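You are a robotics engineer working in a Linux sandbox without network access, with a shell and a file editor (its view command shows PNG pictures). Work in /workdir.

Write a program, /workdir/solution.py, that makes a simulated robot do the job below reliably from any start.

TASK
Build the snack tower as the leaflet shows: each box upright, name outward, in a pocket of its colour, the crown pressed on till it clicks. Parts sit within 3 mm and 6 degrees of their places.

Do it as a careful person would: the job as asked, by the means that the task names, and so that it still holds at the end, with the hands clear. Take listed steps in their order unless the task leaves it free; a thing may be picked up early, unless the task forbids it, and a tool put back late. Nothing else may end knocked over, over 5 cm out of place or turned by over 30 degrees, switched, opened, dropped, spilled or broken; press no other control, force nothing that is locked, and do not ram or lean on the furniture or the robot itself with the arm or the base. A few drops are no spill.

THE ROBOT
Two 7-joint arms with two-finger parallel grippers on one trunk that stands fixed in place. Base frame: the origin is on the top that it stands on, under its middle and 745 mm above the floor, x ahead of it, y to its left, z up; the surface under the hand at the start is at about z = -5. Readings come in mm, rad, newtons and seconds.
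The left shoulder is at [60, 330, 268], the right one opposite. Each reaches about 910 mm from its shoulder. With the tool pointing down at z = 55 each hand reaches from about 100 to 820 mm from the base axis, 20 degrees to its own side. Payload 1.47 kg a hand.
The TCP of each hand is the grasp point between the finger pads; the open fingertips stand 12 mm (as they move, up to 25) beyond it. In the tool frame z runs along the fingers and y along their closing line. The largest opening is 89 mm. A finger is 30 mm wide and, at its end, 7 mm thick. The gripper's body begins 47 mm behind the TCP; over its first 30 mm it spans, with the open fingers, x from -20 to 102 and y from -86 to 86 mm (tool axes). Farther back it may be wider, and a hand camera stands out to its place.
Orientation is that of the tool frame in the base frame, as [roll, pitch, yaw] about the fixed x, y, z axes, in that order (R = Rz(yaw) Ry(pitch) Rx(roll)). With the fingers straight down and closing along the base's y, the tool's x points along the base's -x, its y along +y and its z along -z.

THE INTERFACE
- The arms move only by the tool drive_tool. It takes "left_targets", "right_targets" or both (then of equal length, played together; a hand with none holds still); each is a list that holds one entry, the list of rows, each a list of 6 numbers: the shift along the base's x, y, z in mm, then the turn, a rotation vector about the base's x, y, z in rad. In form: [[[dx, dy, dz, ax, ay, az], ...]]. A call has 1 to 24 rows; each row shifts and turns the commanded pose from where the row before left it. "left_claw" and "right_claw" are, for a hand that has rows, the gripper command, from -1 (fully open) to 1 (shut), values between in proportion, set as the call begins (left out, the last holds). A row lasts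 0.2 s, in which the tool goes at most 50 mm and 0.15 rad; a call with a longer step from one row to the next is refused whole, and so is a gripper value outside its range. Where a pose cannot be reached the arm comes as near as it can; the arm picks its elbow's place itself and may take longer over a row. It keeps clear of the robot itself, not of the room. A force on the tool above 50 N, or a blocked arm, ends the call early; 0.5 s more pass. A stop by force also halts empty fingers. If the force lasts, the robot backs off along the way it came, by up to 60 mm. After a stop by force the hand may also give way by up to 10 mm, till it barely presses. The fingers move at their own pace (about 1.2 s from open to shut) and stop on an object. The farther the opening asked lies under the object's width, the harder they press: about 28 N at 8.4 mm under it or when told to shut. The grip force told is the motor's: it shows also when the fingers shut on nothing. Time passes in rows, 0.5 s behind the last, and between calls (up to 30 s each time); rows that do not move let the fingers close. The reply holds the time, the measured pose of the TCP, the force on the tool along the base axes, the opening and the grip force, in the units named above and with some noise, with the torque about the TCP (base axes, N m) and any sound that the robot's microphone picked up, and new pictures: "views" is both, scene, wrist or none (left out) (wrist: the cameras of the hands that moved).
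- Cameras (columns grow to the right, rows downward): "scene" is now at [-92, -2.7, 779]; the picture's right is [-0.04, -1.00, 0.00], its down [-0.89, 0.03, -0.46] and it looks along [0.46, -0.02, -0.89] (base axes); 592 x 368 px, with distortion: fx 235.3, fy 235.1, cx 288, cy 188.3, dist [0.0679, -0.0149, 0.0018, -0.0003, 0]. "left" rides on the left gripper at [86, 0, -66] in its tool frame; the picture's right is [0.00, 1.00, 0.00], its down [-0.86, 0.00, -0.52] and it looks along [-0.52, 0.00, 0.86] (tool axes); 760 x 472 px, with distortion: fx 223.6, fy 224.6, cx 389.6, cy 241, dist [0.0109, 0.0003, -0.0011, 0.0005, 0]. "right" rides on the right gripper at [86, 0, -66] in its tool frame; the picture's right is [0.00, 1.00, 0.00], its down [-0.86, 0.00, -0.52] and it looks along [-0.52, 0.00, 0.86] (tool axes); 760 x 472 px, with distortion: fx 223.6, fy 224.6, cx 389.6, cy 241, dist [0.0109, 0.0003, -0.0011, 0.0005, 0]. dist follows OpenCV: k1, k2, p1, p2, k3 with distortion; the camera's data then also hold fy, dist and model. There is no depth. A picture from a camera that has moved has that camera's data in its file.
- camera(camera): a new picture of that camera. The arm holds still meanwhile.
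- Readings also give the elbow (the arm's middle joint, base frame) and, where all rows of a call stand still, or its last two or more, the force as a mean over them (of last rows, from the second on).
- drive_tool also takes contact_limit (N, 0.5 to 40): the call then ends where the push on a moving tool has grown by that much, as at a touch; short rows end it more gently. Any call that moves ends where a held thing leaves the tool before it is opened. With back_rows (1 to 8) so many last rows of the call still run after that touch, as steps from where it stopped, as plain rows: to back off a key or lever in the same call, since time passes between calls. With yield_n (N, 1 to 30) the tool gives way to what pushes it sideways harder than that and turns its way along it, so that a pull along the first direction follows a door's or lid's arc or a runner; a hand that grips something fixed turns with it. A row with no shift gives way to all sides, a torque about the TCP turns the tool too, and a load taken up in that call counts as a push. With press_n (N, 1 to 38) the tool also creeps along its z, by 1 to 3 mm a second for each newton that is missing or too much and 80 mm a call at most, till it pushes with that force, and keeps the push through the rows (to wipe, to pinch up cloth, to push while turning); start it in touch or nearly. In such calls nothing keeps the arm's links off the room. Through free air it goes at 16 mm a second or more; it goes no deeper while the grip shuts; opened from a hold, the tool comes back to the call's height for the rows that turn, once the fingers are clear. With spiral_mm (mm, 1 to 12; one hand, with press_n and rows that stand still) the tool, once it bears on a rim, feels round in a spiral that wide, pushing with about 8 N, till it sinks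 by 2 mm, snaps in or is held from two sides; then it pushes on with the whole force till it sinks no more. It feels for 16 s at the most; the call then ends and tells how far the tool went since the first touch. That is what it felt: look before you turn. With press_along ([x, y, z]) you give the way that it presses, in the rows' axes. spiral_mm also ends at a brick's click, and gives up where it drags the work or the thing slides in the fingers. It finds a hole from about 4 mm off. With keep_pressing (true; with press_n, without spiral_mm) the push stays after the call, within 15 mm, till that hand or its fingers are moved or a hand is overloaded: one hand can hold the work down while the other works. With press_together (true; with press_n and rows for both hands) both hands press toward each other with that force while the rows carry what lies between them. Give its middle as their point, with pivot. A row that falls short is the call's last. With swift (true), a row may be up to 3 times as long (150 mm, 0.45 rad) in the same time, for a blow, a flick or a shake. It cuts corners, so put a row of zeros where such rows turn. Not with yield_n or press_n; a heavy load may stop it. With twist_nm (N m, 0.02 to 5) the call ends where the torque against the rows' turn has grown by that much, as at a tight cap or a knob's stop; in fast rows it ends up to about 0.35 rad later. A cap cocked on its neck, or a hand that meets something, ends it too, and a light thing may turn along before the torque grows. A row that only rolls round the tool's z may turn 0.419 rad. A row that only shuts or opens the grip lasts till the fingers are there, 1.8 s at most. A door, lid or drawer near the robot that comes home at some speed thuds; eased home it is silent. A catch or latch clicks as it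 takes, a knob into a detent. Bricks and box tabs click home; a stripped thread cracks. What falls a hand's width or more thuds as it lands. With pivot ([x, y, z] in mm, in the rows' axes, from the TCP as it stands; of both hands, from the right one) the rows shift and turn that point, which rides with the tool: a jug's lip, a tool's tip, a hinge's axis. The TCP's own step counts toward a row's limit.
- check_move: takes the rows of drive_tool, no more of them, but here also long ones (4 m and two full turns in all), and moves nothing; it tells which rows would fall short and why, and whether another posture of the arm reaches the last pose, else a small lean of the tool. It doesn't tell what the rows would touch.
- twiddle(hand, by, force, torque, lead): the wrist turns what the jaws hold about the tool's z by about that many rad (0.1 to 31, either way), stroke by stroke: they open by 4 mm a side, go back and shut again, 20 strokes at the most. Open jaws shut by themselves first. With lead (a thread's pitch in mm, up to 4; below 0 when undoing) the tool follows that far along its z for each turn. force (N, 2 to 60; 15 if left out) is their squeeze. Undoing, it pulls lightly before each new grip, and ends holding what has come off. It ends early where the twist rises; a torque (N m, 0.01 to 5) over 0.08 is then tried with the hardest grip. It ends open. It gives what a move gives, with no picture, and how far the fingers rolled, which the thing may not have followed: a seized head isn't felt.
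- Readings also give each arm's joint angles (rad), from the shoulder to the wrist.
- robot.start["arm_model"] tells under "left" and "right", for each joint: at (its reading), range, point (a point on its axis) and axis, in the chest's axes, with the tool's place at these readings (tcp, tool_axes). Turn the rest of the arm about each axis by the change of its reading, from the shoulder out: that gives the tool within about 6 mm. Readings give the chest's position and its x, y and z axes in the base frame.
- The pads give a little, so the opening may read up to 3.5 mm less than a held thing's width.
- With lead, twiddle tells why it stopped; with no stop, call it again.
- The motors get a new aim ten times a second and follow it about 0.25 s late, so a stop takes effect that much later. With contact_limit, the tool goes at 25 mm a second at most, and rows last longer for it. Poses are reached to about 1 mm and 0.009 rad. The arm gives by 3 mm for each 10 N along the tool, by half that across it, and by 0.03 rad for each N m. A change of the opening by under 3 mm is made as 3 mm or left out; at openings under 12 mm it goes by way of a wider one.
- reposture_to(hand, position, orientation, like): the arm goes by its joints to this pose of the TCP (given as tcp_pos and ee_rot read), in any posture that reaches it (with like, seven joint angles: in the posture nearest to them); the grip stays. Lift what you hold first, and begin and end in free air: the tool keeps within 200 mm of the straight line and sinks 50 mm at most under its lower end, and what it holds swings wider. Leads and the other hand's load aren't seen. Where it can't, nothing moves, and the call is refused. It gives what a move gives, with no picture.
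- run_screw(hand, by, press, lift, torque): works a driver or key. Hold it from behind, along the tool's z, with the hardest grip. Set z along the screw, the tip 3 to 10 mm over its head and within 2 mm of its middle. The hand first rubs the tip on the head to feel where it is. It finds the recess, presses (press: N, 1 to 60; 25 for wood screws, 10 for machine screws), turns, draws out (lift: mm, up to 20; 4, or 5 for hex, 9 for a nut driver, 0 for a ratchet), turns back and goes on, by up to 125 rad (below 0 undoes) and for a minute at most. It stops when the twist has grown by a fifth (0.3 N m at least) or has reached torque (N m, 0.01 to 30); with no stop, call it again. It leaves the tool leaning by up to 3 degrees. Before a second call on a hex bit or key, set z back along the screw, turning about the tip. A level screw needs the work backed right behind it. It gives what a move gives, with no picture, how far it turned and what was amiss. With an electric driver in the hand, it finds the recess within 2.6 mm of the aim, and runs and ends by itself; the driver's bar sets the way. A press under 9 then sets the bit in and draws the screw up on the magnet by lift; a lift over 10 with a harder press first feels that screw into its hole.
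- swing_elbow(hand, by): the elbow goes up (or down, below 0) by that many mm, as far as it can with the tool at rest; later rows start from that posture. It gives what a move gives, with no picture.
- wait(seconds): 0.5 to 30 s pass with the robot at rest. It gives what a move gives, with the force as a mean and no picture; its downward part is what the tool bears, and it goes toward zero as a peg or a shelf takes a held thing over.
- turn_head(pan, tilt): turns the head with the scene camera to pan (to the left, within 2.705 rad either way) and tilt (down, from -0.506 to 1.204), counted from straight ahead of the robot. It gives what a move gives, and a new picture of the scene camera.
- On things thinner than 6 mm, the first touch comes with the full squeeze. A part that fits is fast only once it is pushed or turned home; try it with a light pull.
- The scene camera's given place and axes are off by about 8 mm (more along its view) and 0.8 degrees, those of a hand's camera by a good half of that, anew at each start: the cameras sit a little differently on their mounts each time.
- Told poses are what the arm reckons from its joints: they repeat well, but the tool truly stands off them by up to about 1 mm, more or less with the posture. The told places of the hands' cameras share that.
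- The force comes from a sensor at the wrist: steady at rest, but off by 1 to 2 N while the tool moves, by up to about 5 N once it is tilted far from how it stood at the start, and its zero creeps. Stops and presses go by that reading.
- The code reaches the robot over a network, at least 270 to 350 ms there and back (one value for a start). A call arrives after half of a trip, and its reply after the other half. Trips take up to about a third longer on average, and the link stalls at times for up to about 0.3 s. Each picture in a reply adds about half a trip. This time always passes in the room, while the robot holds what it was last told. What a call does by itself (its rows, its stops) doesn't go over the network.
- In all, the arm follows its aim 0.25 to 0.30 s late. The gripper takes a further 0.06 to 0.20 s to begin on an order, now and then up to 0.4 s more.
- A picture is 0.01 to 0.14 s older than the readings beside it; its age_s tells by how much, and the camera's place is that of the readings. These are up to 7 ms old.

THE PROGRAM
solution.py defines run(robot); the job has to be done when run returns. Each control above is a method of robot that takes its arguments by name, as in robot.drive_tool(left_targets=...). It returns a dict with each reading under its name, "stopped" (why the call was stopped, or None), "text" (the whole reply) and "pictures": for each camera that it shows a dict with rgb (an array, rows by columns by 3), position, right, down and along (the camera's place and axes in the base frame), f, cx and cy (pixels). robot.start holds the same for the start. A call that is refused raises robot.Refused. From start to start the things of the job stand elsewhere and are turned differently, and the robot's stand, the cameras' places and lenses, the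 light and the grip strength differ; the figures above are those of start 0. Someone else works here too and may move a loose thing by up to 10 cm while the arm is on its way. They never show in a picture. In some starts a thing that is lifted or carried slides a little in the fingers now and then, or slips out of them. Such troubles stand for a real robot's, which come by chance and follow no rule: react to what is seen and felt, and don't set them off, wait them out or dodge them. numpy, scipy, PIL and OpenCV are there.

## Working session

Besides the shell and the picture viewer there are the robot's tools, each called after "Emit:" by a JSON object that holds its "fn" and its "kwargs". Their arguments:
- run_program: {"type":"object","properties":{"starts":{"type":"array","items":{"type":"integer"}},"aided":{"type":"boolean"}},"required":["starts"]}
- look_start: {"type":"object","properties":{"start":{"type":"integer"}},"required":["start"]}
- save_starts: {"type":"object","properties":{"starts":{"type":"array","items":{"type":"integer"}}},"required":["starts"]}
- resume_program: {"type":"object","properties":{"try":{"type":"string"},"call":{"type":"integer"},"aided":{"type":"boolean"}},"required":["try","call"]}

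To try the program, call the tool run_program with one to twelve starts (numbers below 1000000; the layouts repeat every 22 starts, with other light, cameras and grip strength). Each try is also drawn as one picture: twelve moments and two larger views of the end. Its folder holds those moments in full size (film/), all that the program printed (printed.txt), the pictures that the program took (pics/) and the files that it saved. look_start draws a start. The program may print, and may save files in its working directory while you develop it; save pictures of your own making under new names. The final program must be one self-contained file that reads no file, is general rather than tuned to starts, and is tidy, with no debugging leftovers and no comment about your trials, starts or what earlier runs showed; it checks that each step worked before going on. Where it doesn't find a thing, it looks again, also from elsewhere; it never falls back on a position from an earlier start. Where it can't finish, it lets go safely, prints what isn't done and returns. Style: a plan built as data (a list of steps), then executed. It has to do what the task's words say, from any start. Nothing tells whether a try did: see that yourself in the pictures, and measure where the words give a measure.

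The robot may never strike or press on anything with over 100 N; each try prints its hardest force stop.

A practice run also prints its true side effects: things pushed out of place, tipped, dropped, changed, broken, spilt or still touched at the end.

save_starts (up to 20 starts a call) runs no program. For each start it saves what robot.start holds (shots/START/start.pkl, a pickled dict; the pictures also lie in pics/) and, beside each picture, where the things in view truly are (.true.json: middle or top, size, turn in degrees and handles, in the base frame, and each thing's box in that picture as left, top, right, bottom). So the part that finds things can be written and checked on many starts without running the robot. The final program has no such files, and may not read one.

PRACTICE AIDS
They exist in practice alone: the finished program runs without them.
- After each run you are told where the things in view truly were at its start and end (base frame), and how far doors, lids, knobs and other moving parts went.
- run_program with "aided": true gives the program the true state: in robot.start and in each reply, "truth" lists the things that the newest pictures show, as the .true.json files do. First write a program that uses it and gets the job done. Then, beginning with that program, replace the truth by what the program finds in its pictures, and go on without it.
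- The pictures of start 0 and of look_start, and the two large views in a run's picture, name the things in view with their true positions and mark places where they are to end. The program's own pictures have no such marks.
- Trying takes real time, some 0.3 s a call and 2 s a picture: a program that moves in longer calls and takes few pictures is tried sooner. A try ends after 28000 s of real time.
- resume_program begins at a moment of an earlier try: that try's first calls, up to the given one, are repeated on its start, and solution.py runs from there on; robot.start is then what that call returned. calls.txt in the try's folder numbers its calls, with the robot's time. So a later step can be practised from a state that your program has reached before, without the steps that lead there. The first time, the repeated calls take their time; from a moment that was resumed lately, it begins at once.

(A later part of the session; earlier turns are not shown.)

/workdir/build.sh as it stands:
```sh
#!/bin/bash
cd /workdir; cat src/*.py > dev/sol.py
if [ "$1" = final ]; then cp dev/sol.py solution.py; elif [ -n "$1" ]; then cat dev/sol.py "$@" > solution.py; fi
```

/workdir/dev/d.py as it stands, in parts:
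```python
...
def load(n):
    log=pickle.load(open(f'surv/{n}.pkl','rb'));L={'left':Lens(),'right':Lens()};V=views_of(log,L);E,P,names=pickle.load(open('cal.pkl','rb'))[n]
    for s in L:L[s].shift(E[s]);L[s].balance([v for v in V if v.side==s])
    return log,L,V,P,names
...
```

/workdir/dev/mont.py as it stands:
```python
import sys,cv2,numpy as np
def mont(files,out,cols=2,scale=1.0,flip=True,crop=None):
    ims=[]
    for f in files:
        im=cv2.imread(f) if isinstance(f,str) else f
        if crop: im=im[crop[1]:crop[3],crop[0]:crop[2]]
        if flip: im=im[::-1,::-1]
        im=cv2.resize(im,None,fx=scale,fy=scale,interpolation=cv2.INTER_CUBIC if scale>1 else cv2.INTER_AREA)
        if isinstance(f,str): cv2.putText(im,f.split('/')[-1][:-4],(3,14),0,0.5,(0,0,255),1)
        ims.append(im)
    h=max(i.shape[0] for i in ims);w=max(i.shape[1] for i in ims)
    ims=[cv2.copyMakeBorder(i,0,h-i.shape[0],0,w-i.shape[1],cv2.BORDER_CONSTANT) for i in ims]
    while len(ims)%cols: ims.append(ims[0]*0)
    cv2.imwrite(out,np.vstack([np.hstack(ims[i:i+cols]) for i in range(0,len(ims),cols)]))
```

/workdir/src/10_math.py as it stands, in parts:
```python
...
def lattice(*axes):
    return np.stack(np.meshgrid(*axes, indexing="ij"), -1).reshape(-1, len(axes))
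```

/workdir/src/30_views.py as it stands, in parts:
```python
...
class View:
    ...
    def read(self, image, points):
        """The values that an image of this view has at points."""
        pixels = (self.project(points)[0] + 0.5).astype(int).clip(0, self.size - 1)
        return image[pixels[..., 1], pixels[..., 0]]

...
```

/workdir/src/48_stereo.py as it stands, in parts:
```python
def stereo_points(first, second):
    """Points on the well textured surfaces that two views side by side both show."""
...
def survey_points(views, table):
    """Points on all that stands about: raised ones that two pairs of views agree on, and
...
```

```bash
cd /workdir && cat src/35_calib.py src/37_colour.py src/40_kinds.py src/48_stereo.py src/50_scene.py
```

```text
Sighting = namedtuple("Sighting", "view index points pixels search weights")


def finger_view(views):
    """A view in the tool's frame in which all but the camera's own fingers is washed out."""
    view = copy(views[0])
    view.rgb = (sum(each.rgb.astype(np.float32) for each in views) / len(views)).astype(np.uint8)
    view.told = np.mean([inverse(each.tool) @ each.told for each in views], 0)
    view.tool, view.hand, view.balls = np.eye(4), Shape(), np.zeros((0, 4))
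    return view


def sighting_of(view, index, shape, pose, freedom, bodies, trust):
    """Where one view shows a shape's edge points, or None; trust is in mm."""
    fit = fit_edges([view], shape, pose, freedom, bodies)
    search = EdgeSearch(view, shape, fit.pose, 1, bodies)
    if fit.support < 0.5 or search.count < 30:
        return None
    places, weights = search.nearest(np.zeros(search.count), 0.8)
    weights /= (trust * length(search.slopes) + 0.2) ** 2 * np.sqrt(search.count)
    return Sighting(view, index, carried(inverse(fit.pose), search.points),
                    search.pixels + places[:, None] * search.across, search, weights)


def adjust(sightings, lenses, poses):
    """Sets the lenses' mounts, and returns the poses on the table, that suit all sightings.

    A sighting without an index is one of the camera's own fingers.
    """
    size = 6 * len(lenses) + 1 + 3 * len(poses)
    stiffness = np.full(size, 0.05)
    stiffness[:6 * len(lenses)] = np.tile([6, 6, 8, DEG, DEG, DEG], len(lenses)) ** -2
    for tolerance in (20, 8, 4, 2, 1.5, 1.5):
        matrix, pull = np.diag(stiffness), np.zeros(size)
        pull[:6 * len(lenses)] = -np.concatenate([lens.error for lens in lenses])
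        pull *= stiffness
        for view, index, points, pixels, search, weights in sightings:
            pose, eye = view.tool if index is None else poses[index], view.eye
            misses = ((pixels - view.project(carried(pose, points))[0]) * search.across).sum(1)
            rows, first = np.zeros((len(points), size)), 6 * lenses.index(view.lens)
            rows[:, first:first + 6] = -search.jacobian(eye[:3, 3]) @ np.kron(np.eye(2), eye[:3, :3])
            if index is not None:
                first = 6 * len(lenses) + 3 * index
                rows[:, [first, first + 1, first + 2, -1]] = (
                    search.jacobian(pose[:3, 3])[:, [0, 1, 5, 2]] * (1, 1, DEG, 1))
            weighted = rows.T * weights / (1 + (misses / tolerance) ** 2) ** 2
            matrix += weighted @ rows
            pull += weighted @ misses
        step = np.linalg.solve(matrix, pull)
        for lens, change in zip(lenses, step[:6 * len(lenses)].reshape(-1, 6)):
            lens.shift(change)
        poses = [nudged(pose, (x, y, step[-1], 0, 0, yaw * DEG))
                 for pose, (x, y, yaw) in zip(poses, step[6 * len(lenses):-1].reshape(-1, 3))]
    return poses


def agreement_table():
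    """How well each colour seen (column) bears out each colour expected (row)."""
    table = np.full((ANY + 1, ANY + 1), -0.4)
    white = [PALE, GLARE]
    table[:, white] = -0.8
    np.fill_diagonal(table, 1)
    table[[PALE, LABEL]], table[[BARE, ANY]], table[:, UNSEEN] = -0.6, 0, 0
    for expected, seen, value in (
            (PALE, white, 0.1), (LABEL, white, 0.3), (GOLD, YELLOW, 1), (GOLD, [WOOD, GLARE], 0.1),
            (GOLD, PALE, -0.3), (BARE, WOOD, -2), (LILAC, VIOLET, 0.5), (LILAC, GLARE, -0.4),
            (VIOLET, LILAC, 0.3), (PINK, [MAGENTA, GLARE], 0), (MAGENTA, PINK, 0.5),
            (WOOD, PINK, 0.1)):
        table[expected, seen] = value
    return table


AGREEMENT = agreement_table()
Match = namedtuple("Match", "gain quality weight")


def colour_match(pictures, patches, poses, agreement=AGREEMENT):
    """How well labelled views (view, labels) bear out the patches at each of the poses."""
    points, areas = carried(poses, patches[:, :3]), rotated(poses, patches[:, 3:6])
    colours = patches[:, 6].astype(int)
    gain, most = np.zeros((2,) + poses.shape[:-2])
    for view, labels in pictures:
        rays = view.eye[:3, 3] - points
        pixels = np.maximum((areas * rays).sum(-1), 0) / length(rays) ** 3 * view.focal.prod()
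        seen = view.read(labels, points)
        gain += (pixels * agreement[colours, seen]).sum(-1)
        most += (pixels * agreement.max(1)[colours] * (seen != UNSEEN)).sum(-1)
    return Match(gain, gain / (most + 20), most)


def thinned(patches, count):
    """So many of the patches, standing for them all."""
    patches = CHANCE.permutation(patches[patches[:, 6] != ANY])
    patches[:, 3:6] *= max(1, len(patches) / count)
    return patches[:count]


def fit_colours(pictures, shape, pose, freedom, scales=(1, 0.5, 0.25, 0.1)):
    """The pose near the given one whose colours explain most of the pictures."""
    for scale in scales:
        steps = scale * CHANCE.normal(size=(120, len(freedom)))
        steps[0] = 0
        poses = nudged(pose, steps @ freedom)
        patches = thinned(shape.patches, round(120 / scale ** 0.6))
        pose = poses[colour_match(pictures, patches, poses).gain.argmax()]
    return pose


def colour_guesses(pictures, shape, rest, spots, count):
    """Likely poses of a shape that rests in a given way at one of the spots, turned anyhow."""
    patches = thinned(shape.patches[~np.isin(shape.patches[:, 6], (PALE, LABEL))], 400)
    turned = spin(CHANCE.uniform(0, 2 * np.pi, len(patches))) @ rest
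    patches = np.c_[carried(turned, patches[:, None, :3])[:, 0],
                    rotated(turned, patches[:, None, 3:6])[:, 0], patches[:, 6]]
    patches = patches[patches[:, 5] > -0.1]
    lenient = np.where(AGREEMENT < -1, AGREEMENT, AGREEMENT.clip(0))
    for share, kept in ((16, max(300, len(spots) // 12)), (120, None)):
        match = colour_match(pictures, patches[:share], frame(spots), lenient)
        spots = spots[np.argsort(-match.gain / (match.weight + 0.1 * match.weight.max() + 1e-9))[:kept]]
    guesses = []
    while len(spots) and len(guesses) < count:
        poses = frame(spots[0], turn(2, np.arange(0, 360, 7.5) * DEG)) @ rest
        for scales in ((1, 0.5), (0.5, 0.2)):
            pose = poses[colour_match(pictures, thinned(shape.patches, 400), poses).gain.argmax()]
            pose = fit_colours(pictures, shape, pose, loose(8, 12), scales)
            poses[:, :3, 3] = pose[:3, 3]
        guesses.append(pose)
        spots = spots[length(spots - spots[0]) > 32]
    return guesses


# ---------------------------------------------------------------- the parts and how to hold them

class Kind:
    """A kind of part.

    usual_quality, usual_support: how well its colours and edges match in a good sighting.
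    twins: the turns that leave its outline as it is.  vague_turns: turns about its axis that
    only its edges tell apart.
    """

    def __init__(self, name, shape, usual, count=1, twins=(np.eye(4),), vague_turns=()):
        self.name, self.shape, self.count = name, shape, count
        self.usual_quality, self.usual_support = usual
        self.twins, self.vague_turns = np.array(twins), np.array(vague_turns) * DEG


def box_kind(name, colour, height, quality):
    return Kind(name, box_shape(colour, height), (quality, 0.75), 4, spin([0, np.pi]))


KINDS = {kind.name: kind for kind in (
    Kind("base", base_shape(), (0.5, 0.85), twins=spin([0, np.pi / 4])),
    Kind("tier", tier_shape(), (0.4, 0.82)),
    Kind("large hoop", hoop_shape(84, 18, 26), (0.85, 0.72)),
    Kind("small hoop", hoop_shape(55, 14, 20), (0.85, 0.6)),
    Kind("drum", drum_shape(), (0.85, 0.78), vague_turns=range(15, 90, 15)),
    box_kind("yellow box", YELLOW, 75, 0.8), box_kind("green box", GREEN, 75, 0.7),
    box_kind("purple box", LILAC, 62, 0.7),
    Kind("crown", crown_shape(), (0.9, 0.8)),
    Kind("holder", holder_shape(), (0.8, 0.8)),
    Kind("topper", topper_shape(), (0.6, 0.7), twins=spin([0, np.pi])))}


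def stereo_points(first, second):
    """Points on the well textured surfaces that two views side by side both show."""
    way = second.eye[:3, 3] - first.eye[:3, 3]
    if length(way) < 20:
        return np.zeros((0, 3))
    down = unit(np.cross(first.eye[:3, 2], way))
    axes = np.array([unit(way), down, np.cross(unit(way), down)])
    (width, height), focal, margin = first.size, first.focal[0], 96
    pixels = lattice(np.arange(height), np.arange(-margin, width))[:, ::-1] - first.centre
    rays = (np.c_[pixels / focal, np.ones(len(pixels))] @ axes).reshape(height, -1, 3)
    images, seen = [], []
    for view in (first, second):
        source = view.project(view.eye[:3, 3] + rays)[0].astype(np.float32)
        images.append(cv2.remap(cv2.GaussianBlur(view.rgb, (0, 0), 0.7), source, None, cv2.INTER_LINEAR))
        seen.append(cv2.remap(view.labels, source, None, cv2.INTER_NEAREST) != UNSEEN)
    matcher = cv2.StereoSGBM_create(0, margin, 5, P1=400, P2=1600, disp12MaxDiff=1,
                                    uniquenessRatio=20, speckleWindowSize=40, speckleRange=1)
    disparity = matcher.compute(*images) / 16
    texture = abs(cv2.Sobel(images[0], cv2.CV_32F, 1, 0)).max(2)
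    good = (disparity > 9) & seen[0] & (texture > 25)
    return first.eye[:3, 3] + rays[good] * (focal * length(way) / disparity[good])[:, None]


def survey_points(views, table):
    """Points on all that stands about: raised ones that two pairs of views agree on, and
    flat ones where the table is covered by something coloured."""
    clouds = [stereo_points(*pair) for pair in zip(views[::2], views[1::2])]
    clouds = [np.unique(np.round(cloud[cloud[:, 2] > table + 18] / 4), axis=0) * 4 for cloud in clouds]
    raised = np.concatenate(clouds)
    raised = raised[sum(cKDTree(cloud).query(raised)[0] < 10 for cloud in clouds) >= 2]
    raised = raised[cKDTree(raised).query(raised, [6])[0][:, 0] < 12]
    flat = lattice(np.arange(-100, 800, 8), np.arange(-800, 800, 8), [table + 10])
    labels = np.array([view.read(view.labels, flat) for view in views])
    coloured = (~np.isin(labels, (UNSEEN, PALE, GLARE))).sum(0)
    return np.r_[raised, flat[coloured > 0.7 * (labels != UNSEEN).sum(0) + 0.5]]


# ---------------------------------------------------------------- what stands where

class Thing:
    """A part: where it is (None: not known), and the part and seat that it has been fitted to."""

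    def __init__(self, kind):
        self.kind, self.name, self.shape = kind, kind.name, kind.shape
        self.pose = self.last_place = self.parent = self.seat = None
        self.faced = False


Finding = namedtuple("Finding", "merit pose quality support weight")


class Scene:
    """What the program knows of the table."""

    def __init__(self):
        self.table = 0.0
        self.things = [Thing(kind) for kind in KINDS.values() for _ in range(kind.count)]
        self.clutter = np.zeros((0, 3))

    def named(self, name):
        return [thing for thing in self.things if thing.name == name]

    def the(self, name):
        return self.named(name)[0]

    def known(self, but=()):
        return [thing for thing in self.things if thing.pose is not None and thing not in but]

    def bodies(self, but=()):
        return [(thing.shape, thing.pose, 1.0) for thing in self.known(but)]

    def points(self, but=()):
        return np.concatenate([np.zeros((0, 3))] + [carried(thing.pose, thing.shape.points)
                                                    for thing in self.known(but)])

    def move(self, thing, pose):
        """Notes a new pose; what has been fitted to the thing goes along."""
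        for other in self.known():
            if other.parent is thing:
                self.move(other, pose @ inverse(thing.pose) @ other.pose)
        thing.pose, thing.last_place = pose, pose[:3, 3]

    def unexplained(self, views, but=()):
        """The views with their labels, less the pixels that the known things account for."""
        pictures = [(view, view.labels.copy()) for view in views]
        for view, labels in pictures:
            for thing in self.known(but):
                view.blank(labels, thing.shape, thing.pose)
        return pictures

    def judge(self, thing, pictures, pose, freedom):
        """Fits the thing near a pose; a merit above 1 means that it is there."""
        views = [view for view, _ in pictures]
        fit = fit_edges(views, thing.shape, pose, freedom, self.bodies([thing]))
        match = colour_match(pictures, thing.shape.patches, fit.pose)
        quality = match.quality / thing.kind.usual_quality
        support = fit.support / thing.kind.usual_support
        merit = (0.6 * quality + support) * min(1, match.weight / 60)
        return Finding(merit, fit.pose, quality, support, match.weight)

    def face(self, thing, pictures, finding):
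        """Chooses among the poses that share one outline; notes whether the choice was clear."""
        poses = finding.pose @ thing.kind.twins
        gains = colour_match(pictures, thing.shape.patches, poses).gain
        thing.faced = len(gains) == 1 or np.diff(np.sort(gains))[-1] > 40
        return poses[gains.argmax()]

    def seek(self, thing, pictures, spots, rests, count, freedom):
        """Findings of the thing, resting in one of these ways at one of the spots; best first."""
        findings = []
        for rest in rests:
            for pose in colour_guesses(pictures, thing.shape, rest, spots, count):
                first = self.judge(thing, pictures, pose, freedom)
                if first.merit > 0.6:
                    tries = [nudged(first.pose, np.r_[0, 0, 0, angle * first.pose[:3, 2]])
                             for angle in thing.kind.vague_turns]
                    first = max([first] + [self.judge(thing, pictures, other, loose(1, 5))
                                           for other in tries], key=lambda each: each.support)
                    pose = self.face(thing, pictures, first)
                    findings.append(self.judge(thing, pictures, pose, freedom / 2))
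        return sorted(findings, key=lambda finding: -finding.merit)

    def detect(self, name, views, spots, freedom=loose(2, 3)):
        """Looks for the unknown things of a kind, standing upright at any of the spots."""
        missing = [thing for thing in self.named(name) if thing.pose is None]
        while missing:
            pictures = self.unexplained(views)
            findings = self.seek(missing[0], pictures, spots, [np.eye(4)], len(missing) + 3, freedom)
            taken = []
            for finding in findings:
                if missing and finding.merit > 1.1 and all(
                        apart(finding.pose, pose)[0] > 25 for pose in taken):
                    thing = missing.pop()
                    self.move(thing, self.face(thing, pictures, finding))
                    taken.append(finding.pose)
            self.findings = findings
            if not taken:
                break

    def calibrate(self, views):
        """Learns the cameras' mounts and the table's height from the base and the tier."""
        things = [thing for thing in self.known() if thing.name in ("base", "tier")]
        lenses = list(dict.fromkeys(view.lens for view in views))
        for doubt in (6, 3, 1):
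            sightings = [sighting_of(view, index, thing.shape, thing.pose, loose(doubt, doubt, doubt),
                                     self.bodies([thing]), 0.5)
                         for view in views for index, thing in enumerate(things)]
            for lens in lenses if doubt < 6 else ():
                view = finger_view([view for view in views if view.lens is lens])
                sightings.append(sighting_of(view, None, fingertip_shape(), view.tool,
                                             loose(1, 0, 2 * doubt), [], 0.1))
            poses = adjust(list(filter(None, sightings)), lenses, [thing.pose for thing in things])
            for thing, pose in zip(things, poses):
                self.move(thing, pose)
                self.table = pose[2, 3]

    def read_survey(self, views):
        """Finds the parts and the clutter in pairs of views; False if even the base is missing."""
        for lens in {view.lens for view in views}:
            lens.balance([view for view in views if view.lens is lens])
        base, pictures = self.the("base"), self.unexplained(views[::2])
        pose = max(colour_guesses(pictures, base.shape, np.eye(4), self.spots(), 4),
                   key=lambda pose: colour_match(pictures, base.shape.patches, pose).gain)
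        self.move(base, pose)
        self.calibrate(views)
        base.pose = None
        for name in KINDS:
            if name != "topper":
                self.detect(name, views[::2], self.spots())
            if name == "tier":
                self.calibrate(views)
        self.find_topper(views)
        points = survey_points(views, self.table)
        robot = np.concatenate([view.balls for view in views[::2]])
        for centre in np.unique(robot, axis=0):
            points = points[length(points - centre[:3]) > centre[3] + 25]
        ours = cKDTree(np.r_[self.points(), TRUNK_POINTS])
        self.clutter = points[ours.query(points)[0] > 22]

    def spots(self):
        return lattice(np.arange(-100, 850, 12), np.arange(-850, 750, 12), [self.table])

    def find_topper(self, views):
        """Looks for the topper in its holder."""
        topper, holder = self.the("topper"), self.the("holder")
        if holder.pose is not None:
            pictures = self.unexplained(views, [topper])
            poses = holder.pose @ frame(12 * Z, turn(2, np.arange(0, 360, 10) * DEG))
            gains = colour_match(pictures, topper.shape.patches, poses).gain
            finding = max((self.judge(topper, pictures, pose, loose(0.5, 5, 0, 2))
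                           for pose in poses[np.argsort(-gains)[:4]]), key=lambda each: each.merit)
            self.findings = [finding]
            if finding.merit > 1:
                self.move(topper, self.face(topper, pictures, finding))
```

```bash
cd /workdir && cat dev/d.py dev/t10.py dev/explib.py; cat solution.py | head -80
```

```text
import pickle,time,sys
from sol import *
from mont import mont
np.set_printoptions(suppress=True,precision=2,linewidth=170)
def toolof(r,s): return frame(r[s+'_tcp_pos'],Rotation.from_euler('xyz',r[s+'_ee_rot']).as_matrix())
def views_of(log,lenses):
    V=[]
    for l in log:
        s=l.get('side','left')
        if s+'_tcp_pos' in l.get('reply',{}): t,g=toolof(l['reply'],s),l['reply'][s+'_finger_gap']
        elif 'pos' in l: t,g=frame(l['pos'],Rotation.from_euler('xyz',l['rot']).as_matrix()),l.get('gap',89)
        else: t,g=frame(l['pic']['position'],np.array([l['pic'][k] for k in ('right','down','along')]).T)@inverse(frame((86.7,.2,-65.8),np.array([[0,1,0],[-.857,0,-.515],[-.515,0,.857]]).T)),89
        balls=TRUNK_BALLS
        if s+'_tcp_pos' in l.get('reply',{}):
            for a in SIDES:
                T,b=arm_at(a,np.array(l['reply'][a+'_joint angles']));balls=np.r_[balls,b[:8]] if a==s else np.r_[balls,b,carried_balls(T,hand_balls(89)[-14:])]
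        v=View(l['pic'],lenses[s],t,g,balls);v.side=s;V.append(v)
    return V
def truepose(t):
    T=frame([*t['centre'][:2],t['foot_top_z'][0]],turn(2,t['yaw']*DEG))
    return T@frame((0,6.2,0)) if 'hoop' in t['name'] else T
def overlay(v,shape,pose,bodies=[],S=400,r=None,text=''):
    e=EdgeSearch(v,shape,pose,2,bodies)
    uv=v.project(carried(pose,shape.edges[:,:3]))[0].clip(0,v.size);ctr=(uv.max(0)+uv.min(0))/2;r=r or (uv.max(0)-uv.min(0)).max()/2+10;k=S/(2*r)
    M=np.array([[-k,0,S/2+k*ctr[0]],[0,-k,S/2+k*ctr[1]]])
    im=cv2.warpAffine(v.rgb[:,:,::-1].copy(),M,(S,S),flags=cv2.INTER_CUBIC)
    if e.count:
        pl,w=e.nearest(np.zeros(e.count),.8)
        for q,ww in zip(e.pixels@M[:,:2].T+M[:,2],w): cv2.circle(im,(int(round(q[0])),int(round(q[1]))),1,(255,255,0) if ww>.4 else (0,0,255),-1)
    cv2.putText(im,text,(3,14),0,.5,(0,0,255),1)
    return im
def xyzw(T): return np.r_[T[:3,3],np.degrees(np.arctan2(T[1,0],T[0,0])),np.degrees(np.arccos(np.clip(T[2,2],-1,1)))].round(1)
def lens0():
    L={'left':Lens(),'right':Lens()};c=pickle.load(open('c0.pkl','rb'))[2];L['left'].shift(np.r_[c[:3],c[3:]/100]);return L
def ortho(v,o,ex,ey,w,h,k,step=10):
    U,W=np.meshgrid((np.arange(int(w*k))-w*k/2)/k,(h*k-np.arange(int(h*k)))/k)
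    P=np.array(o)+U[...,None]*np.array(ex)+W[...,None]*np.array(ey)
    im=cv2.remap(v.rgb[:,:,::-1].copy(),v.project(P)[0].astype(np.float32),None,cv2.INTER_CUBIC);ov=im.copy()
    if step:
        for z in range(0,int(h),step): cv2.line(ov,(0,int((h-z)*k)),(im.shape[1],int((h-z)*k)),(255,255,0),1)
        for x in range(-int(w/2)//step*step,int(w/2)+1,step): cv2.line(ov,(int((x+w/2)*k),0),(int((x+w/2)*k),im.shape[0]),(255,255,0) if x else (0,0,255),1)
    return cv2.addWeighted(im,.65,ov,.35,0)
PAL=np.array([(0,0,0),(200,200,200),(255,128,0),(0,255,255),(0,160,0),(255,150,180),(160,0,120),(150,150,255),(120,0,255),(0,100,180),(255,255,255)],np.uint8)
def load(n):
    log=pickle.load(open(f'surv/{n}.pkl','rb'));L={'left':Lens(),'right':Lens()};V=views_of(log,L);E,P,names=pickle.load(open('cal.pkl','rb'))[n]
    for s in L:L[s].shift(E[s]);L[s].balance([v for v in V if v.side==s])
    return log,L,V,P,names
NM={'tower base':'base','tower drum':'drum','upper tier':'tier','wafer snack box':'yellow box','cracker snack box':'green box','coconut snack box':'purple box','large ribbon hoop':'large hoop','small ribbon hoop':'small hoop'}
def mapof(sc,k=.42,text=''):
    im=np.full((int(1100*k),int(1800*k),3),255,np.uint8);px=lambda P:np.c_[(1000-P[:,1])*k,(900-P[:,0])*k].astype(int)
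    C=sc.clutter[np.argsort(sc.clutter[:,2])];col=cv2.applyColorMap((C[:,2]/450*255).clip(0,255).astype(np.uint8)[:,None],cv2.COLORMAP_JET)[:,0]
    for p,c in zip(px(C),col):cv2.circle(im,tuple(map(int,p)),1,tuple(map(int,c)),-1)
    for p in px(TRUNK_POINTS[::5]):cv2.circle(im,tuple(map(int,p)),0,(0,0,0),-1)
    for t in sc.known():
        for p,c in zip(px(carried(t.pose,t.shape.patches[:,:3])),t.shape.patches[:,6].astype(int)):
            if c<10:cv2.circle(im,tuple(map(int,p)),0,tuple(int(x*.85) for x in PAL[c]),-1)
    cv2.putText(im,text,(5,25),0,.8,(0,0,0),2);im[-1]=0;im[:,-1]=0
    return im
from d import *
for n in map(int,sys.argv[1:]):
    log=pickle.load(open(f'surv/{n}.pkl','rb'));L={'left':Lens(),'right':Lens()};V=views_of(log,L);t0=time.time()
    V=[V[i+j+k] for i in (2,6,10,14) for j in (0,1) for k in (0,2)]
    sc=Scene();o=[];det=sc.detect
    def detect(name,*a):
        det(name,*a);F=sc.findings;good=[f for f in F if f.merit>1.1]or F[:1];bad=[f for f in F if f.merit<=1.1]
        o.append(name[:3]+' '+'/'.join('%d,%d'%(100*f.quality,100*f.support) for f in good[-1:]+bad[:1]))
    sc.detect=detect;sc.read_survey(V);f=sc.findings[0];o.append('top %d,%d'%(100*f.quality,100*f.support))
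    for t in log[0]['reply']['truth']:
        if t['name'] not in NM:continue
        th=[x for x in sc.named(NM[t['name']]) if x.pose is not None];m=90 if 'box' not in t['name'] and 'hoop' not in t['name'] else 360
        d,a=min([apart(x.pose,truepose(t)) for x in th]+[(999,0)]);a=abs((a/DEG+m/2)%m-m/2)
        if d>3 or a>4:o.append('BAD %s %d %d'%(t['name'],d,a))
    print(n,' | '.join(o),round(time.time()-t0),[t.name for t in sc.things if t.pose is None],[t.name for t in sc.things if not t.faced],flush=True)
    pickle.dump((sc.table,[t.pose for t in sc.things],sc.clutter),open(f'surv/things{n}.pkl','wb'));cv2.imwrite(f'/tmp/m{n}.png',mapof(sc,text=str(n)))
import numpy as np, pickle
from scipy.spatial.transform import Rotation as Ro
def down(yaw=0.0,pitch=0.0):
    # yaw: direction in which the camera looks; pitch: fingers swing forward
    return Ro.from_euler('z',yaw,degrees=True)*Ro.from_euler('y',-pitch,degrees=True)*Ro.from_euler('xyz',[np.pi,0,np.pi])
class Arm:
    def __init__(s,robot,side):
        s.r=robot;s.side=side;s.last=robot.start;s.sync()
    def sync(s):
        s.p=np.array(s.last[s.side+'_tcp_pos']);s.R=Ro.from_euler('xyz',s.last[s.side+'_ee_rot'])
    def go(s,p=None,R=None,claw=None,step=45,views=None,still=0,**kw):
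        p=s.p if p is None else np.array(p,float);R=s.R if R is None else R
        d=p-s.p;w=(R*s.R.inv()).as_rotvec()
        n=max(1,int(np.ceil(max(np.linalg.norm(d)/step,np.linalg.norm(w)/0.14))))
        rows=[list(np.r_[d/n,w/n])]*n+[[0]*6]*still
        while rows:
            a={s.side+'_targets':[[[float(v) for v in r] for r in rows[:24]]]};rows=rows[24:]
            if claw is not None:a[s.side+'_claw']=claw
            if views and not rows:a['views']=views
            s.last=s.r.drive_tool(**a,**kw)
            if s.last['stopped']:
                print('STOP',s.last['stopped']);s.sync();return s.last
        s.p,s.R=p,R
        e=np.array(s.last[s.side+'_tcp_pos'])-p
        print(s.side,'at',p.round(1),'err',e.round(1),'rot',np.degrees((Ro.from_euler('xyz',s.last[s.side+'_ee_rot'])*R.inv()).as_rotvec()).round(2),'t',s.last['time'],'F',s.last[s.side+'_ft_force'],'gap',s.last[s.side+'_finger_gap'],'q',s.last[s.side+'_joint angles'])
        if np.linalg.norm(e)>4:print(s.last['text']);s.sync()
        return s.last
    def camat(s,c,R,**kw):
        return s.go(np.array(c)-R.apply([86,0,-66]),R,**kw)
    def pic(s):
        return s.r.camera(camera=s.side)
import numpy as np, pickle
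from scipy.spatial.transform import Rotation as Ro
def down(yaw=0.0,pitch=0.0):
    # yaw: direction in which the camera looks; pitch: fingers swing forward
    return Ro.from_euler('z',yaw,degrees=True)*Ro.from_euler('y',-pitch,degrees=True)*Ro.from_euler('xyz',[np.pi,0,np.pi])
class Arm:
    def __init__(s,robot,side):
        s.r=robot;s.side=side;s.last=robot.start;s.sync()
    def sync(s):
        s.p=np.array(s.last[s.side+'_tcp_pos']);s.R=Ro.from_euler('xyz',s.last[s.side+'_ee_rot'])
    def go(s,p=None,R=None,claw=None,step=45,views=None,still=0,**kw):
        p=s.p if p is None else np.array(p,float);R=s.R if R is None else R
        d=p-s.p;w=(R*s.R.inv()).as_rotvec()
        n=max(1,int(np.ceil(max(np.linalg.norm(d)/step,np.linalg.norm(w)/0.14))))
        rows=[list(np.r_[d/n,w/n])]*n+[[0]*6]*still
        while rows:
            a={s.side+'_targets':[[[float(v) for v in r] for r in rows[:24]]]};rows=rows[24:]
            if claw is not None:a[s.side+'_claw']=claw
            if views and not rows:a['views']=views
            s.last=s.r.drive_tool(**a,**kw)
            if s.last['stopped']:
                print('STOP',s.last['stopped']);s.sync();return s.last
        s.p,s.R=p,R
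        e=np.array(s.last[s.side+'_tcp_pos'])-p
        print(s.side,'at',p.round(1),'err',e.round(1),'rot',np.degrees((Ro.from_euler('xyz',s.last[s.side+'_ee_rot'])*R.inv()).as_rotvec()).round(2),'t',s.last['time'],'F',s.last[s.side+'_ft_force'],'gap',s.last[s.side+'_finger_gap'],'q',s.last[s.side+'_joint angles'])
        if np.linalg.norm(e)>4:print(s.last['text']);s.sync()
        return s.last
    def camat(s,c,R,**kw):
        return s.go(np.array(c)-R.apply([86,0,-66]),R,**kw)
    def pic(s):
        return s.r.camera(camera=s.side)
class Chain:
    def __init__(s,m,chest):
        s.at=np.array(m['at']);s.lo,s.hi=np.array(m['range']).T
        s.pt=np.array(m['point'])+chest;s.ax=np.array(m['axis']);s.ax/=np.linalg.norm(s.ax,axis=1,keepdims=True)
        s.tcp=np.array(m['tcp'])+chest;s.R=Ro.from_matrix(np.array(m['tool_axes']).T).as_matrix()
    def fk(s,q):
        Rs=Ro.from_rotvec(s.ax*(q-s.at)[:,None]).as_matrix();R=np.eye(3);t=np.zeros(3);P=[];A=[]
        for i in range(7):
            P.append(R@s.pt[i]+t);A.append(R@s.ax[i]);R=R@Rs[i];t=P[-1]-R@s.pt[i]
        return R@s.tcp+t,R@s.R,np.array(P),np.array(A)
    def ik(s,p,R,q):
        q=np.array(q,float)
        for i in range(100):
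            a,B,P,A=s.fk(q);e=np.r_[(p-a)/300,Ro.from_matrix(R@B.T).as_rotvec()]
            if abs(e).max()<1e-4:return q
            J=np.c_[np.cross(A,a-P)/300,A].T
            d=J.T@np.linalg.solve(J@J.T+1e-3*np.eye(6),e);q=np.clip(q+d*min(1,.3/abs(d).max()),s.lo+.02,s.hi-.02)
        print('ik fail');return q
def rep(a,p,R,seed):
    q=a.ch.ik(np.array(p,float),R.as_matrix(),seed);return repq(a,q)
def repq(a,q):
    q=np.array(q,float);p,R,_,_=a.ch.fk(q)
    r=a.r.reposture_to(hand=a.side,position=p.tolist(),orientation=Ro.from_matrix(R).as_euler('xyz').tolist(),like=q.tolist())
    a.last=r;a.sync();print('rep',a.side,'t',r['time'],'dq',(np.array(r[a.side+'_joint angles'])-q).round(2),'dp',(a.p-p).round(1),p.round());return r
def setup(robot):
    L=Arm(robot,'left');R=Arm(robot,'right')
    for a in (L,R):a.ch=Chain(robot.start['arm_model'][a.side],np.array(robot.start['chest position']))
    return L,R
def turn(axis, angle):
    angle = np.asarray(angle, float)
    i, j = (axis + 1) % 3, (axis + 2) % 3
    m = np.zeros(angle.shape + (3, 3))
    m[..., axis, axis] = 1
    m[..., i, i] = m[..., j, j] = np.cos(angle)
    m[..., j, i] = np.sin(angle)
    m[..., i, j] = -m[..., j, i]
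    return m
UPPER, FORE, WRIST = np.array([52.5, 0, 293]), np.array([-77.5, 0, 342.5]), np.array([-76, 0, 246.8])
def ik(side,p,R):
    S=np.array([60,330 if side=='left' else -330,268.])
    q7=np.linspace(-2.9,2.9,333)
    R6=R@turn(2,np.pi-q7);d=p-R6@WRIST-S
    a,b=np.linalg.norm(UPPER),np.linalg.norm(FORE)
    with np.errstate(invalid='ignore'):
        q4=np.arccos(((d*d).sum(1)-a*a-b*b)/(2*a*b))+np.arctan2(UPPER[0],UPPER[2])-np.arctan2(FORE[0],FORE[2])
        d4=turn(1,-q4)@UPPER+FORE;d6=np.einsum('nji,nj->ni',R6,d)
        q5=np.arcsin(-d6[:,1]/d4[:,0])
    q6=np.arctan2(d4[:,0]*np.cos(q5),d4[:,2])-np.arctan2(d6[:,0],d6[:,2]);q6=(q6+np.pi)%(2*np.pi)-np.pi
    R3=R6@turn(1,-q6)@turn(2,-q5)@turn(1,-q4)
```

View /workdir/start0/pics/000_scene.png

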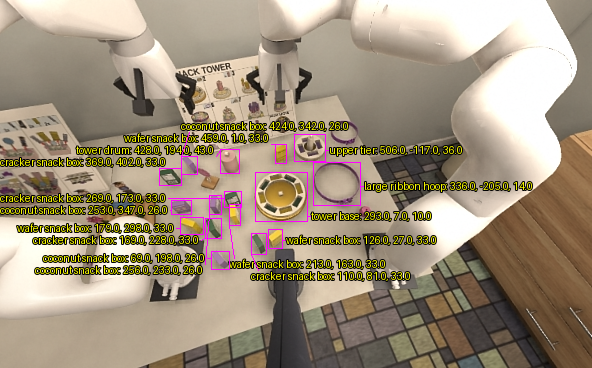

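```bash
cd /workdir && ls runs/008_start0 runs/011_start0 && sed -n 80,200p solution.py | cut -c1-220; cat dev/mont.py; ls /tmp/m*.png | head -30; python3 -c "
import pickle
l=pickle.load(open('dev/surv/0.pkl','rb'))
print(len(l));r=l[3]['reply'];print({k:(v if k not in('truth','pictures') else '..') for k,v in r.items()})
print(l[0]['reply']['truth'][:3])
"
```

```text
runs/008_start0:
calls.txt
film
film.png
log.pkl
pics
printed.txt
solution.py

runs/011_start0:
calls.txt
film
film.png
log.pkl
pics
printed.txt
solution.py
    R3=R6@turn(1,-q6)@turn(2,-q5)@turn(1,-q4)
    s=np.where(R3[:,2,0]>0,-1,1)
    q=np.c_[np.arctan2(s*R3[:,1,2],s*R3[:,0,2]),s*np.arccos(R3[:,2,2]),np.arctan2(s*R3[:,2,1],-s*R3[:,2,0]),q4,q5,q6,q7]
    c=q[:,2]**2+q[:,4]**2-(R3@UPPER)[:,2]/100
    q=q[np.nanargmin(c)]
    return q*([-1,1,-1,1,-1,1,-1] if side=='left' else 1)
def run(robot):
    L,R=setup(robot);log=[]
    def to(a,p,Q):repq(a,ik(a.side,np.array(p,float),Q.as_matrix()))
    def shot(s,tag):
        r=robot.wait(seconds=.5);log.append(dict(tag=tag,side=s,pic=robot.camera(camera=s)['pictures'][s],reply={k:v for k,v in r.items() if k not in('pictures','text')}))
    to(R,[330,-170,200],down(180))
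    to(L,[330,60,235],down(-90,40))
    for g in (89,45,25,0):
        R.go(claw=1-g/44.5,still=6);shot('left',f'side{g}')
    to(R,[330,-170,200],down(-90))
    for g in (0,25,45,89):
        R.go(claw=1-g/44.5,still=6);shot('left',f'back{g}')
    to(R,[330,-170,200],down(90))
    for g in (89,45,25,0):
        R.go(claw=1-g/44.5,still=6);shot('left',f'front{g}')
    to(R,[330,-500,300],down(180))
    to(L,[230,0,170],down(180,35));shot('left','standfront')
    to(L,[230,0,400],down(180,50));shot('left','standfront2')
    to(L,[400,300,350],down(180,0))
    to(R,[-60,-130,200],down(60,0));shot('right','standside')
    to(R,[-130,-190,200],down(60,20));shot('right','standside2')
    pickle.dump(log,open('log.pkl','wb'))
    print(' '*3000)
import sys,cv2,numpy as np
def mont(files,out,cols=2,scale=1.0,flip=True,crop=None):
    ims=[]
    for f in files:
        im=cv2.imread(f) if isinstance(f,str) else f
        if crop: im=im[crop[1]:crop[3],crop[0]:crop[2]]
        if flip: im=im[::-1,::-1]
        im=cv2.resize(im,None,fx=scale,fy=scale,interpolation=cv2.INTER_CUBIC if scale>1 else cv2.INTER_AREA)
        if isinstance(f,str): cv2.putText(im,f.split('/')[-1][:-4],(3,14),0,0.5,(0,0,255),1)
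        ims.append(im)
    h=max(i.shape[0] for i in ims);w=max(i.shape[1] for i in ims)
    ims=[cv2.copyMakeBorder(i,0,h-i.shape[0],0,w-i.shape[1],cv2.BORDER_CONSTANT) for i in ims]
    while len(ims)%cols: ims.append(ims[0]*0)
    cv2.imwrite(out,np.vstack([np.hstack(ims[i:i+cols]) for i in range(0,len(ims),cols)]))
/tmp/m.png
/tmp/m0.png
/tmp/m1.png
/tmp/m10.png
/tmp/m11.png
/tmp/m12.png
/tmp/m13.png
/tmp/m14.png
/tmp/m15.png
/tmp/m16.png
/tmp/m17.png
/tmp/m18.png
/tmp/m19.png
/tmp/m2.png
/tmp/m20.png
/tmp/m21.png
/tmp/m3.png
/tmp/m4.png
/tmp/m5.png
/tmp/m6.png
/tmp/m7.png
/tmp/m8.png
/tmp/m9.png
18
{'stopped': None, 'time': 9.9, 'left_tcp_pos': [399.7, 329.6, 320.0], 'left_ee_rot': [-3.14, 0.002, 0.0], 'left_ft_force': [-0.2, 0.1, -0.1], 'left_mean force': [-0.24, 0.23, -0.12], 'left_moment': [-0.02, -0.04, -0.01], 'left_finger_gap': 88.8, 'left_grasp_force': 0.1, 'left_joint angles': [0.007, -0.473, -0.003, 2.227, -0.003, 1.389, 0.003], 'left_elbow': [-26.9, 331.0, 552.9], 'right_tcp_pos': [329.8, -130.0, 319.8], 'right_ee_rot': [3.138, 0.004, -0.7], 'right_ft_force': [-0.1, 0.0, 0.2], 'right_mean force': [0.04, -0.08, 0.23], 'right_moment': [0.0, -0.01, 0.01], 'right_finger_gap': 88.8, 'right_grasp_force': 0.0, 'right_joint angles': [0.576, -0.485, 0.047, 2.234, 0.024, 1.396, 1.314], 'right_elbow': [-17.2, -377.0, 552.0], "left joints allow a turn about the tool's z of": [4.363, -4.363], "right joints allow a turn about the tool's z of": [2.443, -5.76], 'chest position': [0.0, -0.1, 268.0], 'chest axes': [[1.0, 0.0, 0.0], [0.0, 1.0, 0.0], [0.0, 0.0, 1.0]], 'head pan, tilt': [-0.04, 1.096], 'truth': '..'}
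[{'name': 'tower base', 'centre': [293.0, 7.0, 10.0], 'size': [190.0, 190.0, 30.0], 'yaw': -77.0, 'tilt': 0, 'foot_top_z': [-5.0, 26.0]}, {'name': 'tower drum', 'centre': [428.0, 194.0, 43.0], 'size': [56.0, 56.0, 96.0], 'yaw': 77.0, 'tilt': 0, 'foot_top_z': [-5.0, 91.0]}, {'name': 'upper tier', 'centre': [506.0, -117.0, 36.0], 'size': [122.0, 122.0, 82.0], 'yaw': -77.0, 'tilt': 0, 'foot_top_z': [-5.0, 77.0]}]
```

```bash
cd /workdir/dev && python3 -c "
import cv2,numpy as np
ims=[cv2.resize(cv2.imread(f'/tmp/m{n}.png'),None,fx=.66,fy=.66,interpolation=cv2.INTER_AREA) for n in range(12)]
cv2.imwrite('/tmp/a.png',np.vstack([np.hstack(ims[i:i+3]) for i in range(0,12,3)]))"
```

```text
(no output)
```

View /tmp/a.png

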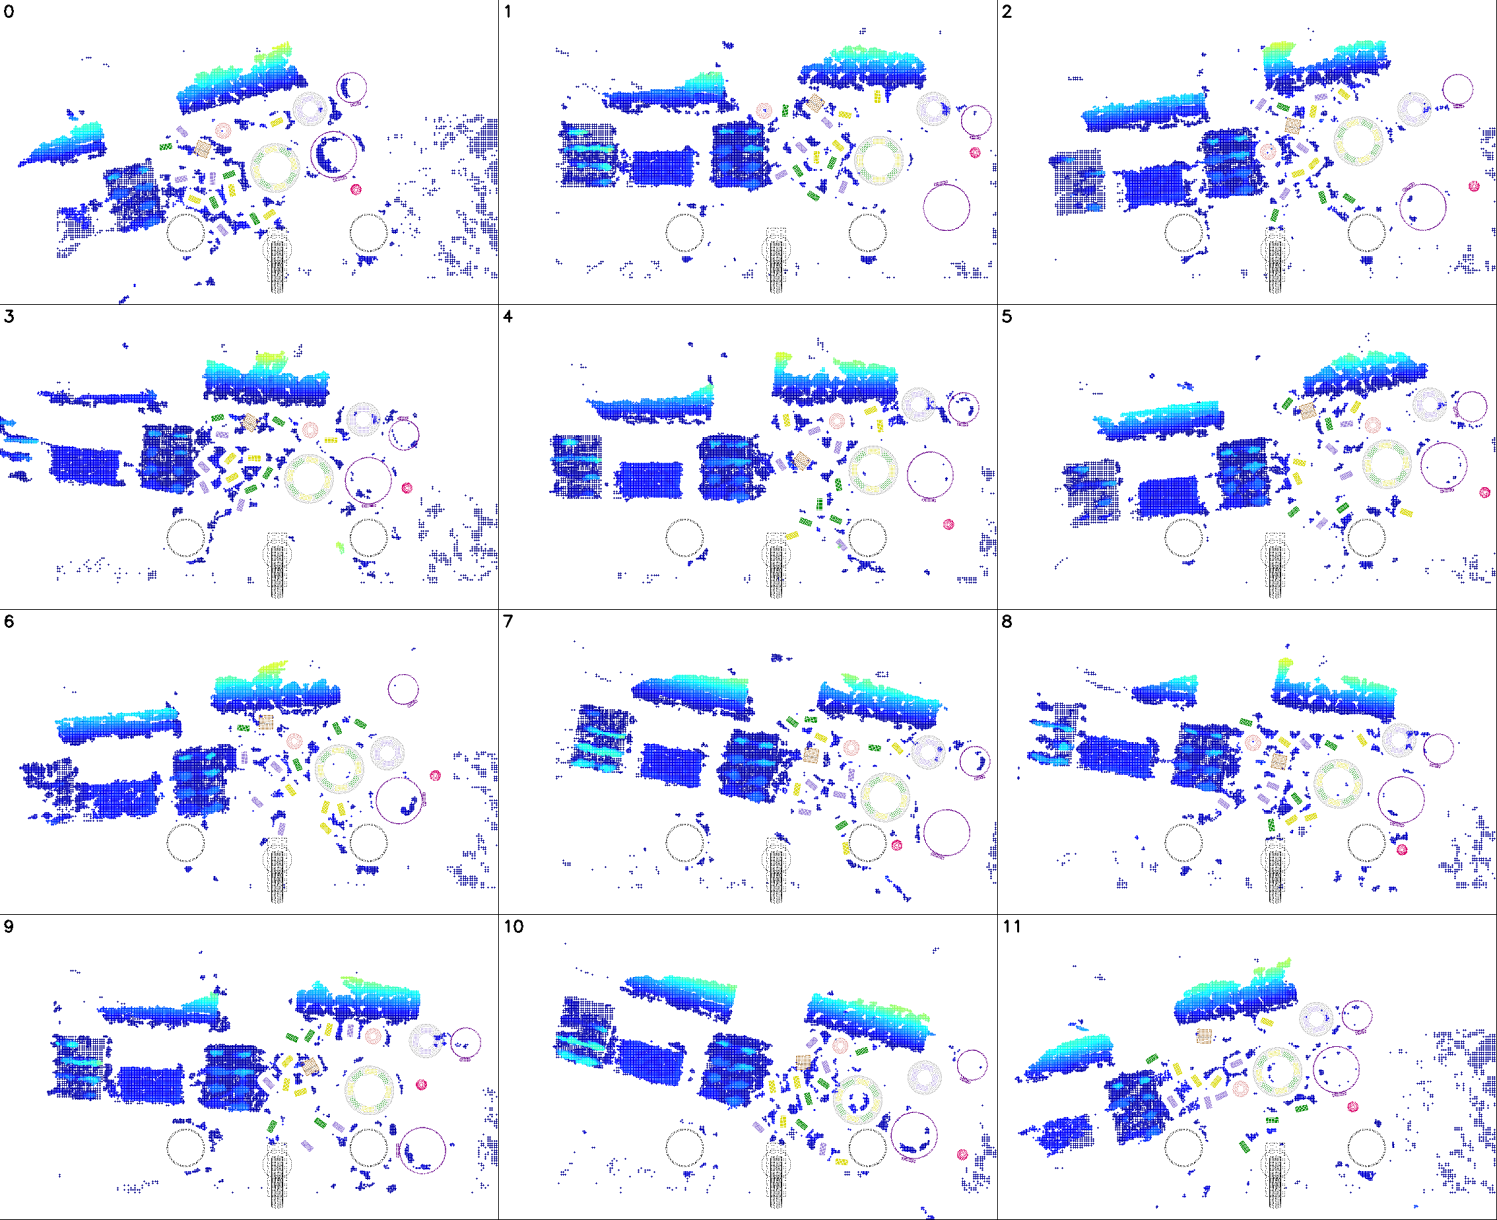

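```bash
cd /workdir && python3 - <<'E'
import re
p='src/48_stereo.py';s=open(p).read()
i=s.index('def survey_points')
s=s[:i]+'''def survey_points(views, table):
    """Points on all that stands about: raised ones that two pairs of views agree on, and
    flat ones where the table is covered by something coloured."""
    clouds = [stereo_points(*pair) for pair in zip(views[::2], views[1::2])]
    clouds = [gridded(cloud[cloud[:, 2] > table + 45], 4) for cloud in clouds]
    raised = np.concatenate(clouds)
    raised = raised[sum(cKDTree(cloud).query(raised)[0] < 10 for cloud in clouds) >= 2]
    flat = lattice(np.arange(-100, 800, 8), np.arange(-800, 800, 8), [table + 10])
    labels = np.array([view.read(view.labels, flat) for view in views])
    coloured = (~np.isin(labels, (UNSEEN, PALE, GLARE))).sum(0)
    return np.r_[raised, flat[coloured > 0.7 * (labels != UNSEEN).sum(0) + 0.5]]


def solid_clutter(points, table):
    """The points, less stray ones, drawn out into posts that are somewhat taller than they."""
    points = points[cKDTree(points).query(points, [36])[0][:, 0] < 40]
    posts = [np.c_[points[:, :2], table + share * (points[:, 2] - table)]
             for share in np.linspace(0.05, 1.25, 25)]
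    return gridded(np.concatenate(posts), 10)
'''
open(p,'w').write(s)
open('src/10_math.py','a').write('''

def gridded(points, pitch):
    return np.unique(np.round(points / pitch), axis=0) * pitch
''')
p='src/50_scene.py';s=open(p).read()
s=s.replace("self.clutter = points[ours.query(points)[0] > 22]","self.clutter = solid_clutter(points[ours.query(points)[0] > 25], self.table)")
open(p,'w').write(s)
E
./build.sh; cd dev; export OMP_NUM_THREADS=1; (python3 t10.py $(seq 0 10) > /tmp/o1 &  python3 t10.py $(seq 11 21) > /tmp/o2; wait); cat /tmp/o1 /tmp/o2 | grep -o '^[0-9]* \|BAD[^|]*' | tr '\n' ' '; python3 -c "
import cv2,numpy as np
ims=[cv2.resize(cv2.imread(f'/tmp/m{n%22}.png')[40:420,150:],None,fx=.62,fy=.62,interpolation=cv2.INTER_AREA) for n in range(24)]
cv2.imwrite('/tmp/a.png',np.vstack([np.hstack(ims[i:i+4]) for i in range(0,24,4)]))"
```

```text
0  1  BAD large ribbon hoop 0 5 17 [] [] 2  3  BAD coconut snack box 1 19  BAD large ribbon hoop 1 4 17 [] [] 4  5  BAD small ribbon hoop 4 83 16 [] [] 6  7  8  9  BAD wafer snack box 3 0 16 [] [] 10  11  12  13  14  BAD cracker snack box 6 16 16 [] [] 15  BAD large ribbon hoop 1 4 18 [] [] 16  17  18  19  20  21  
```

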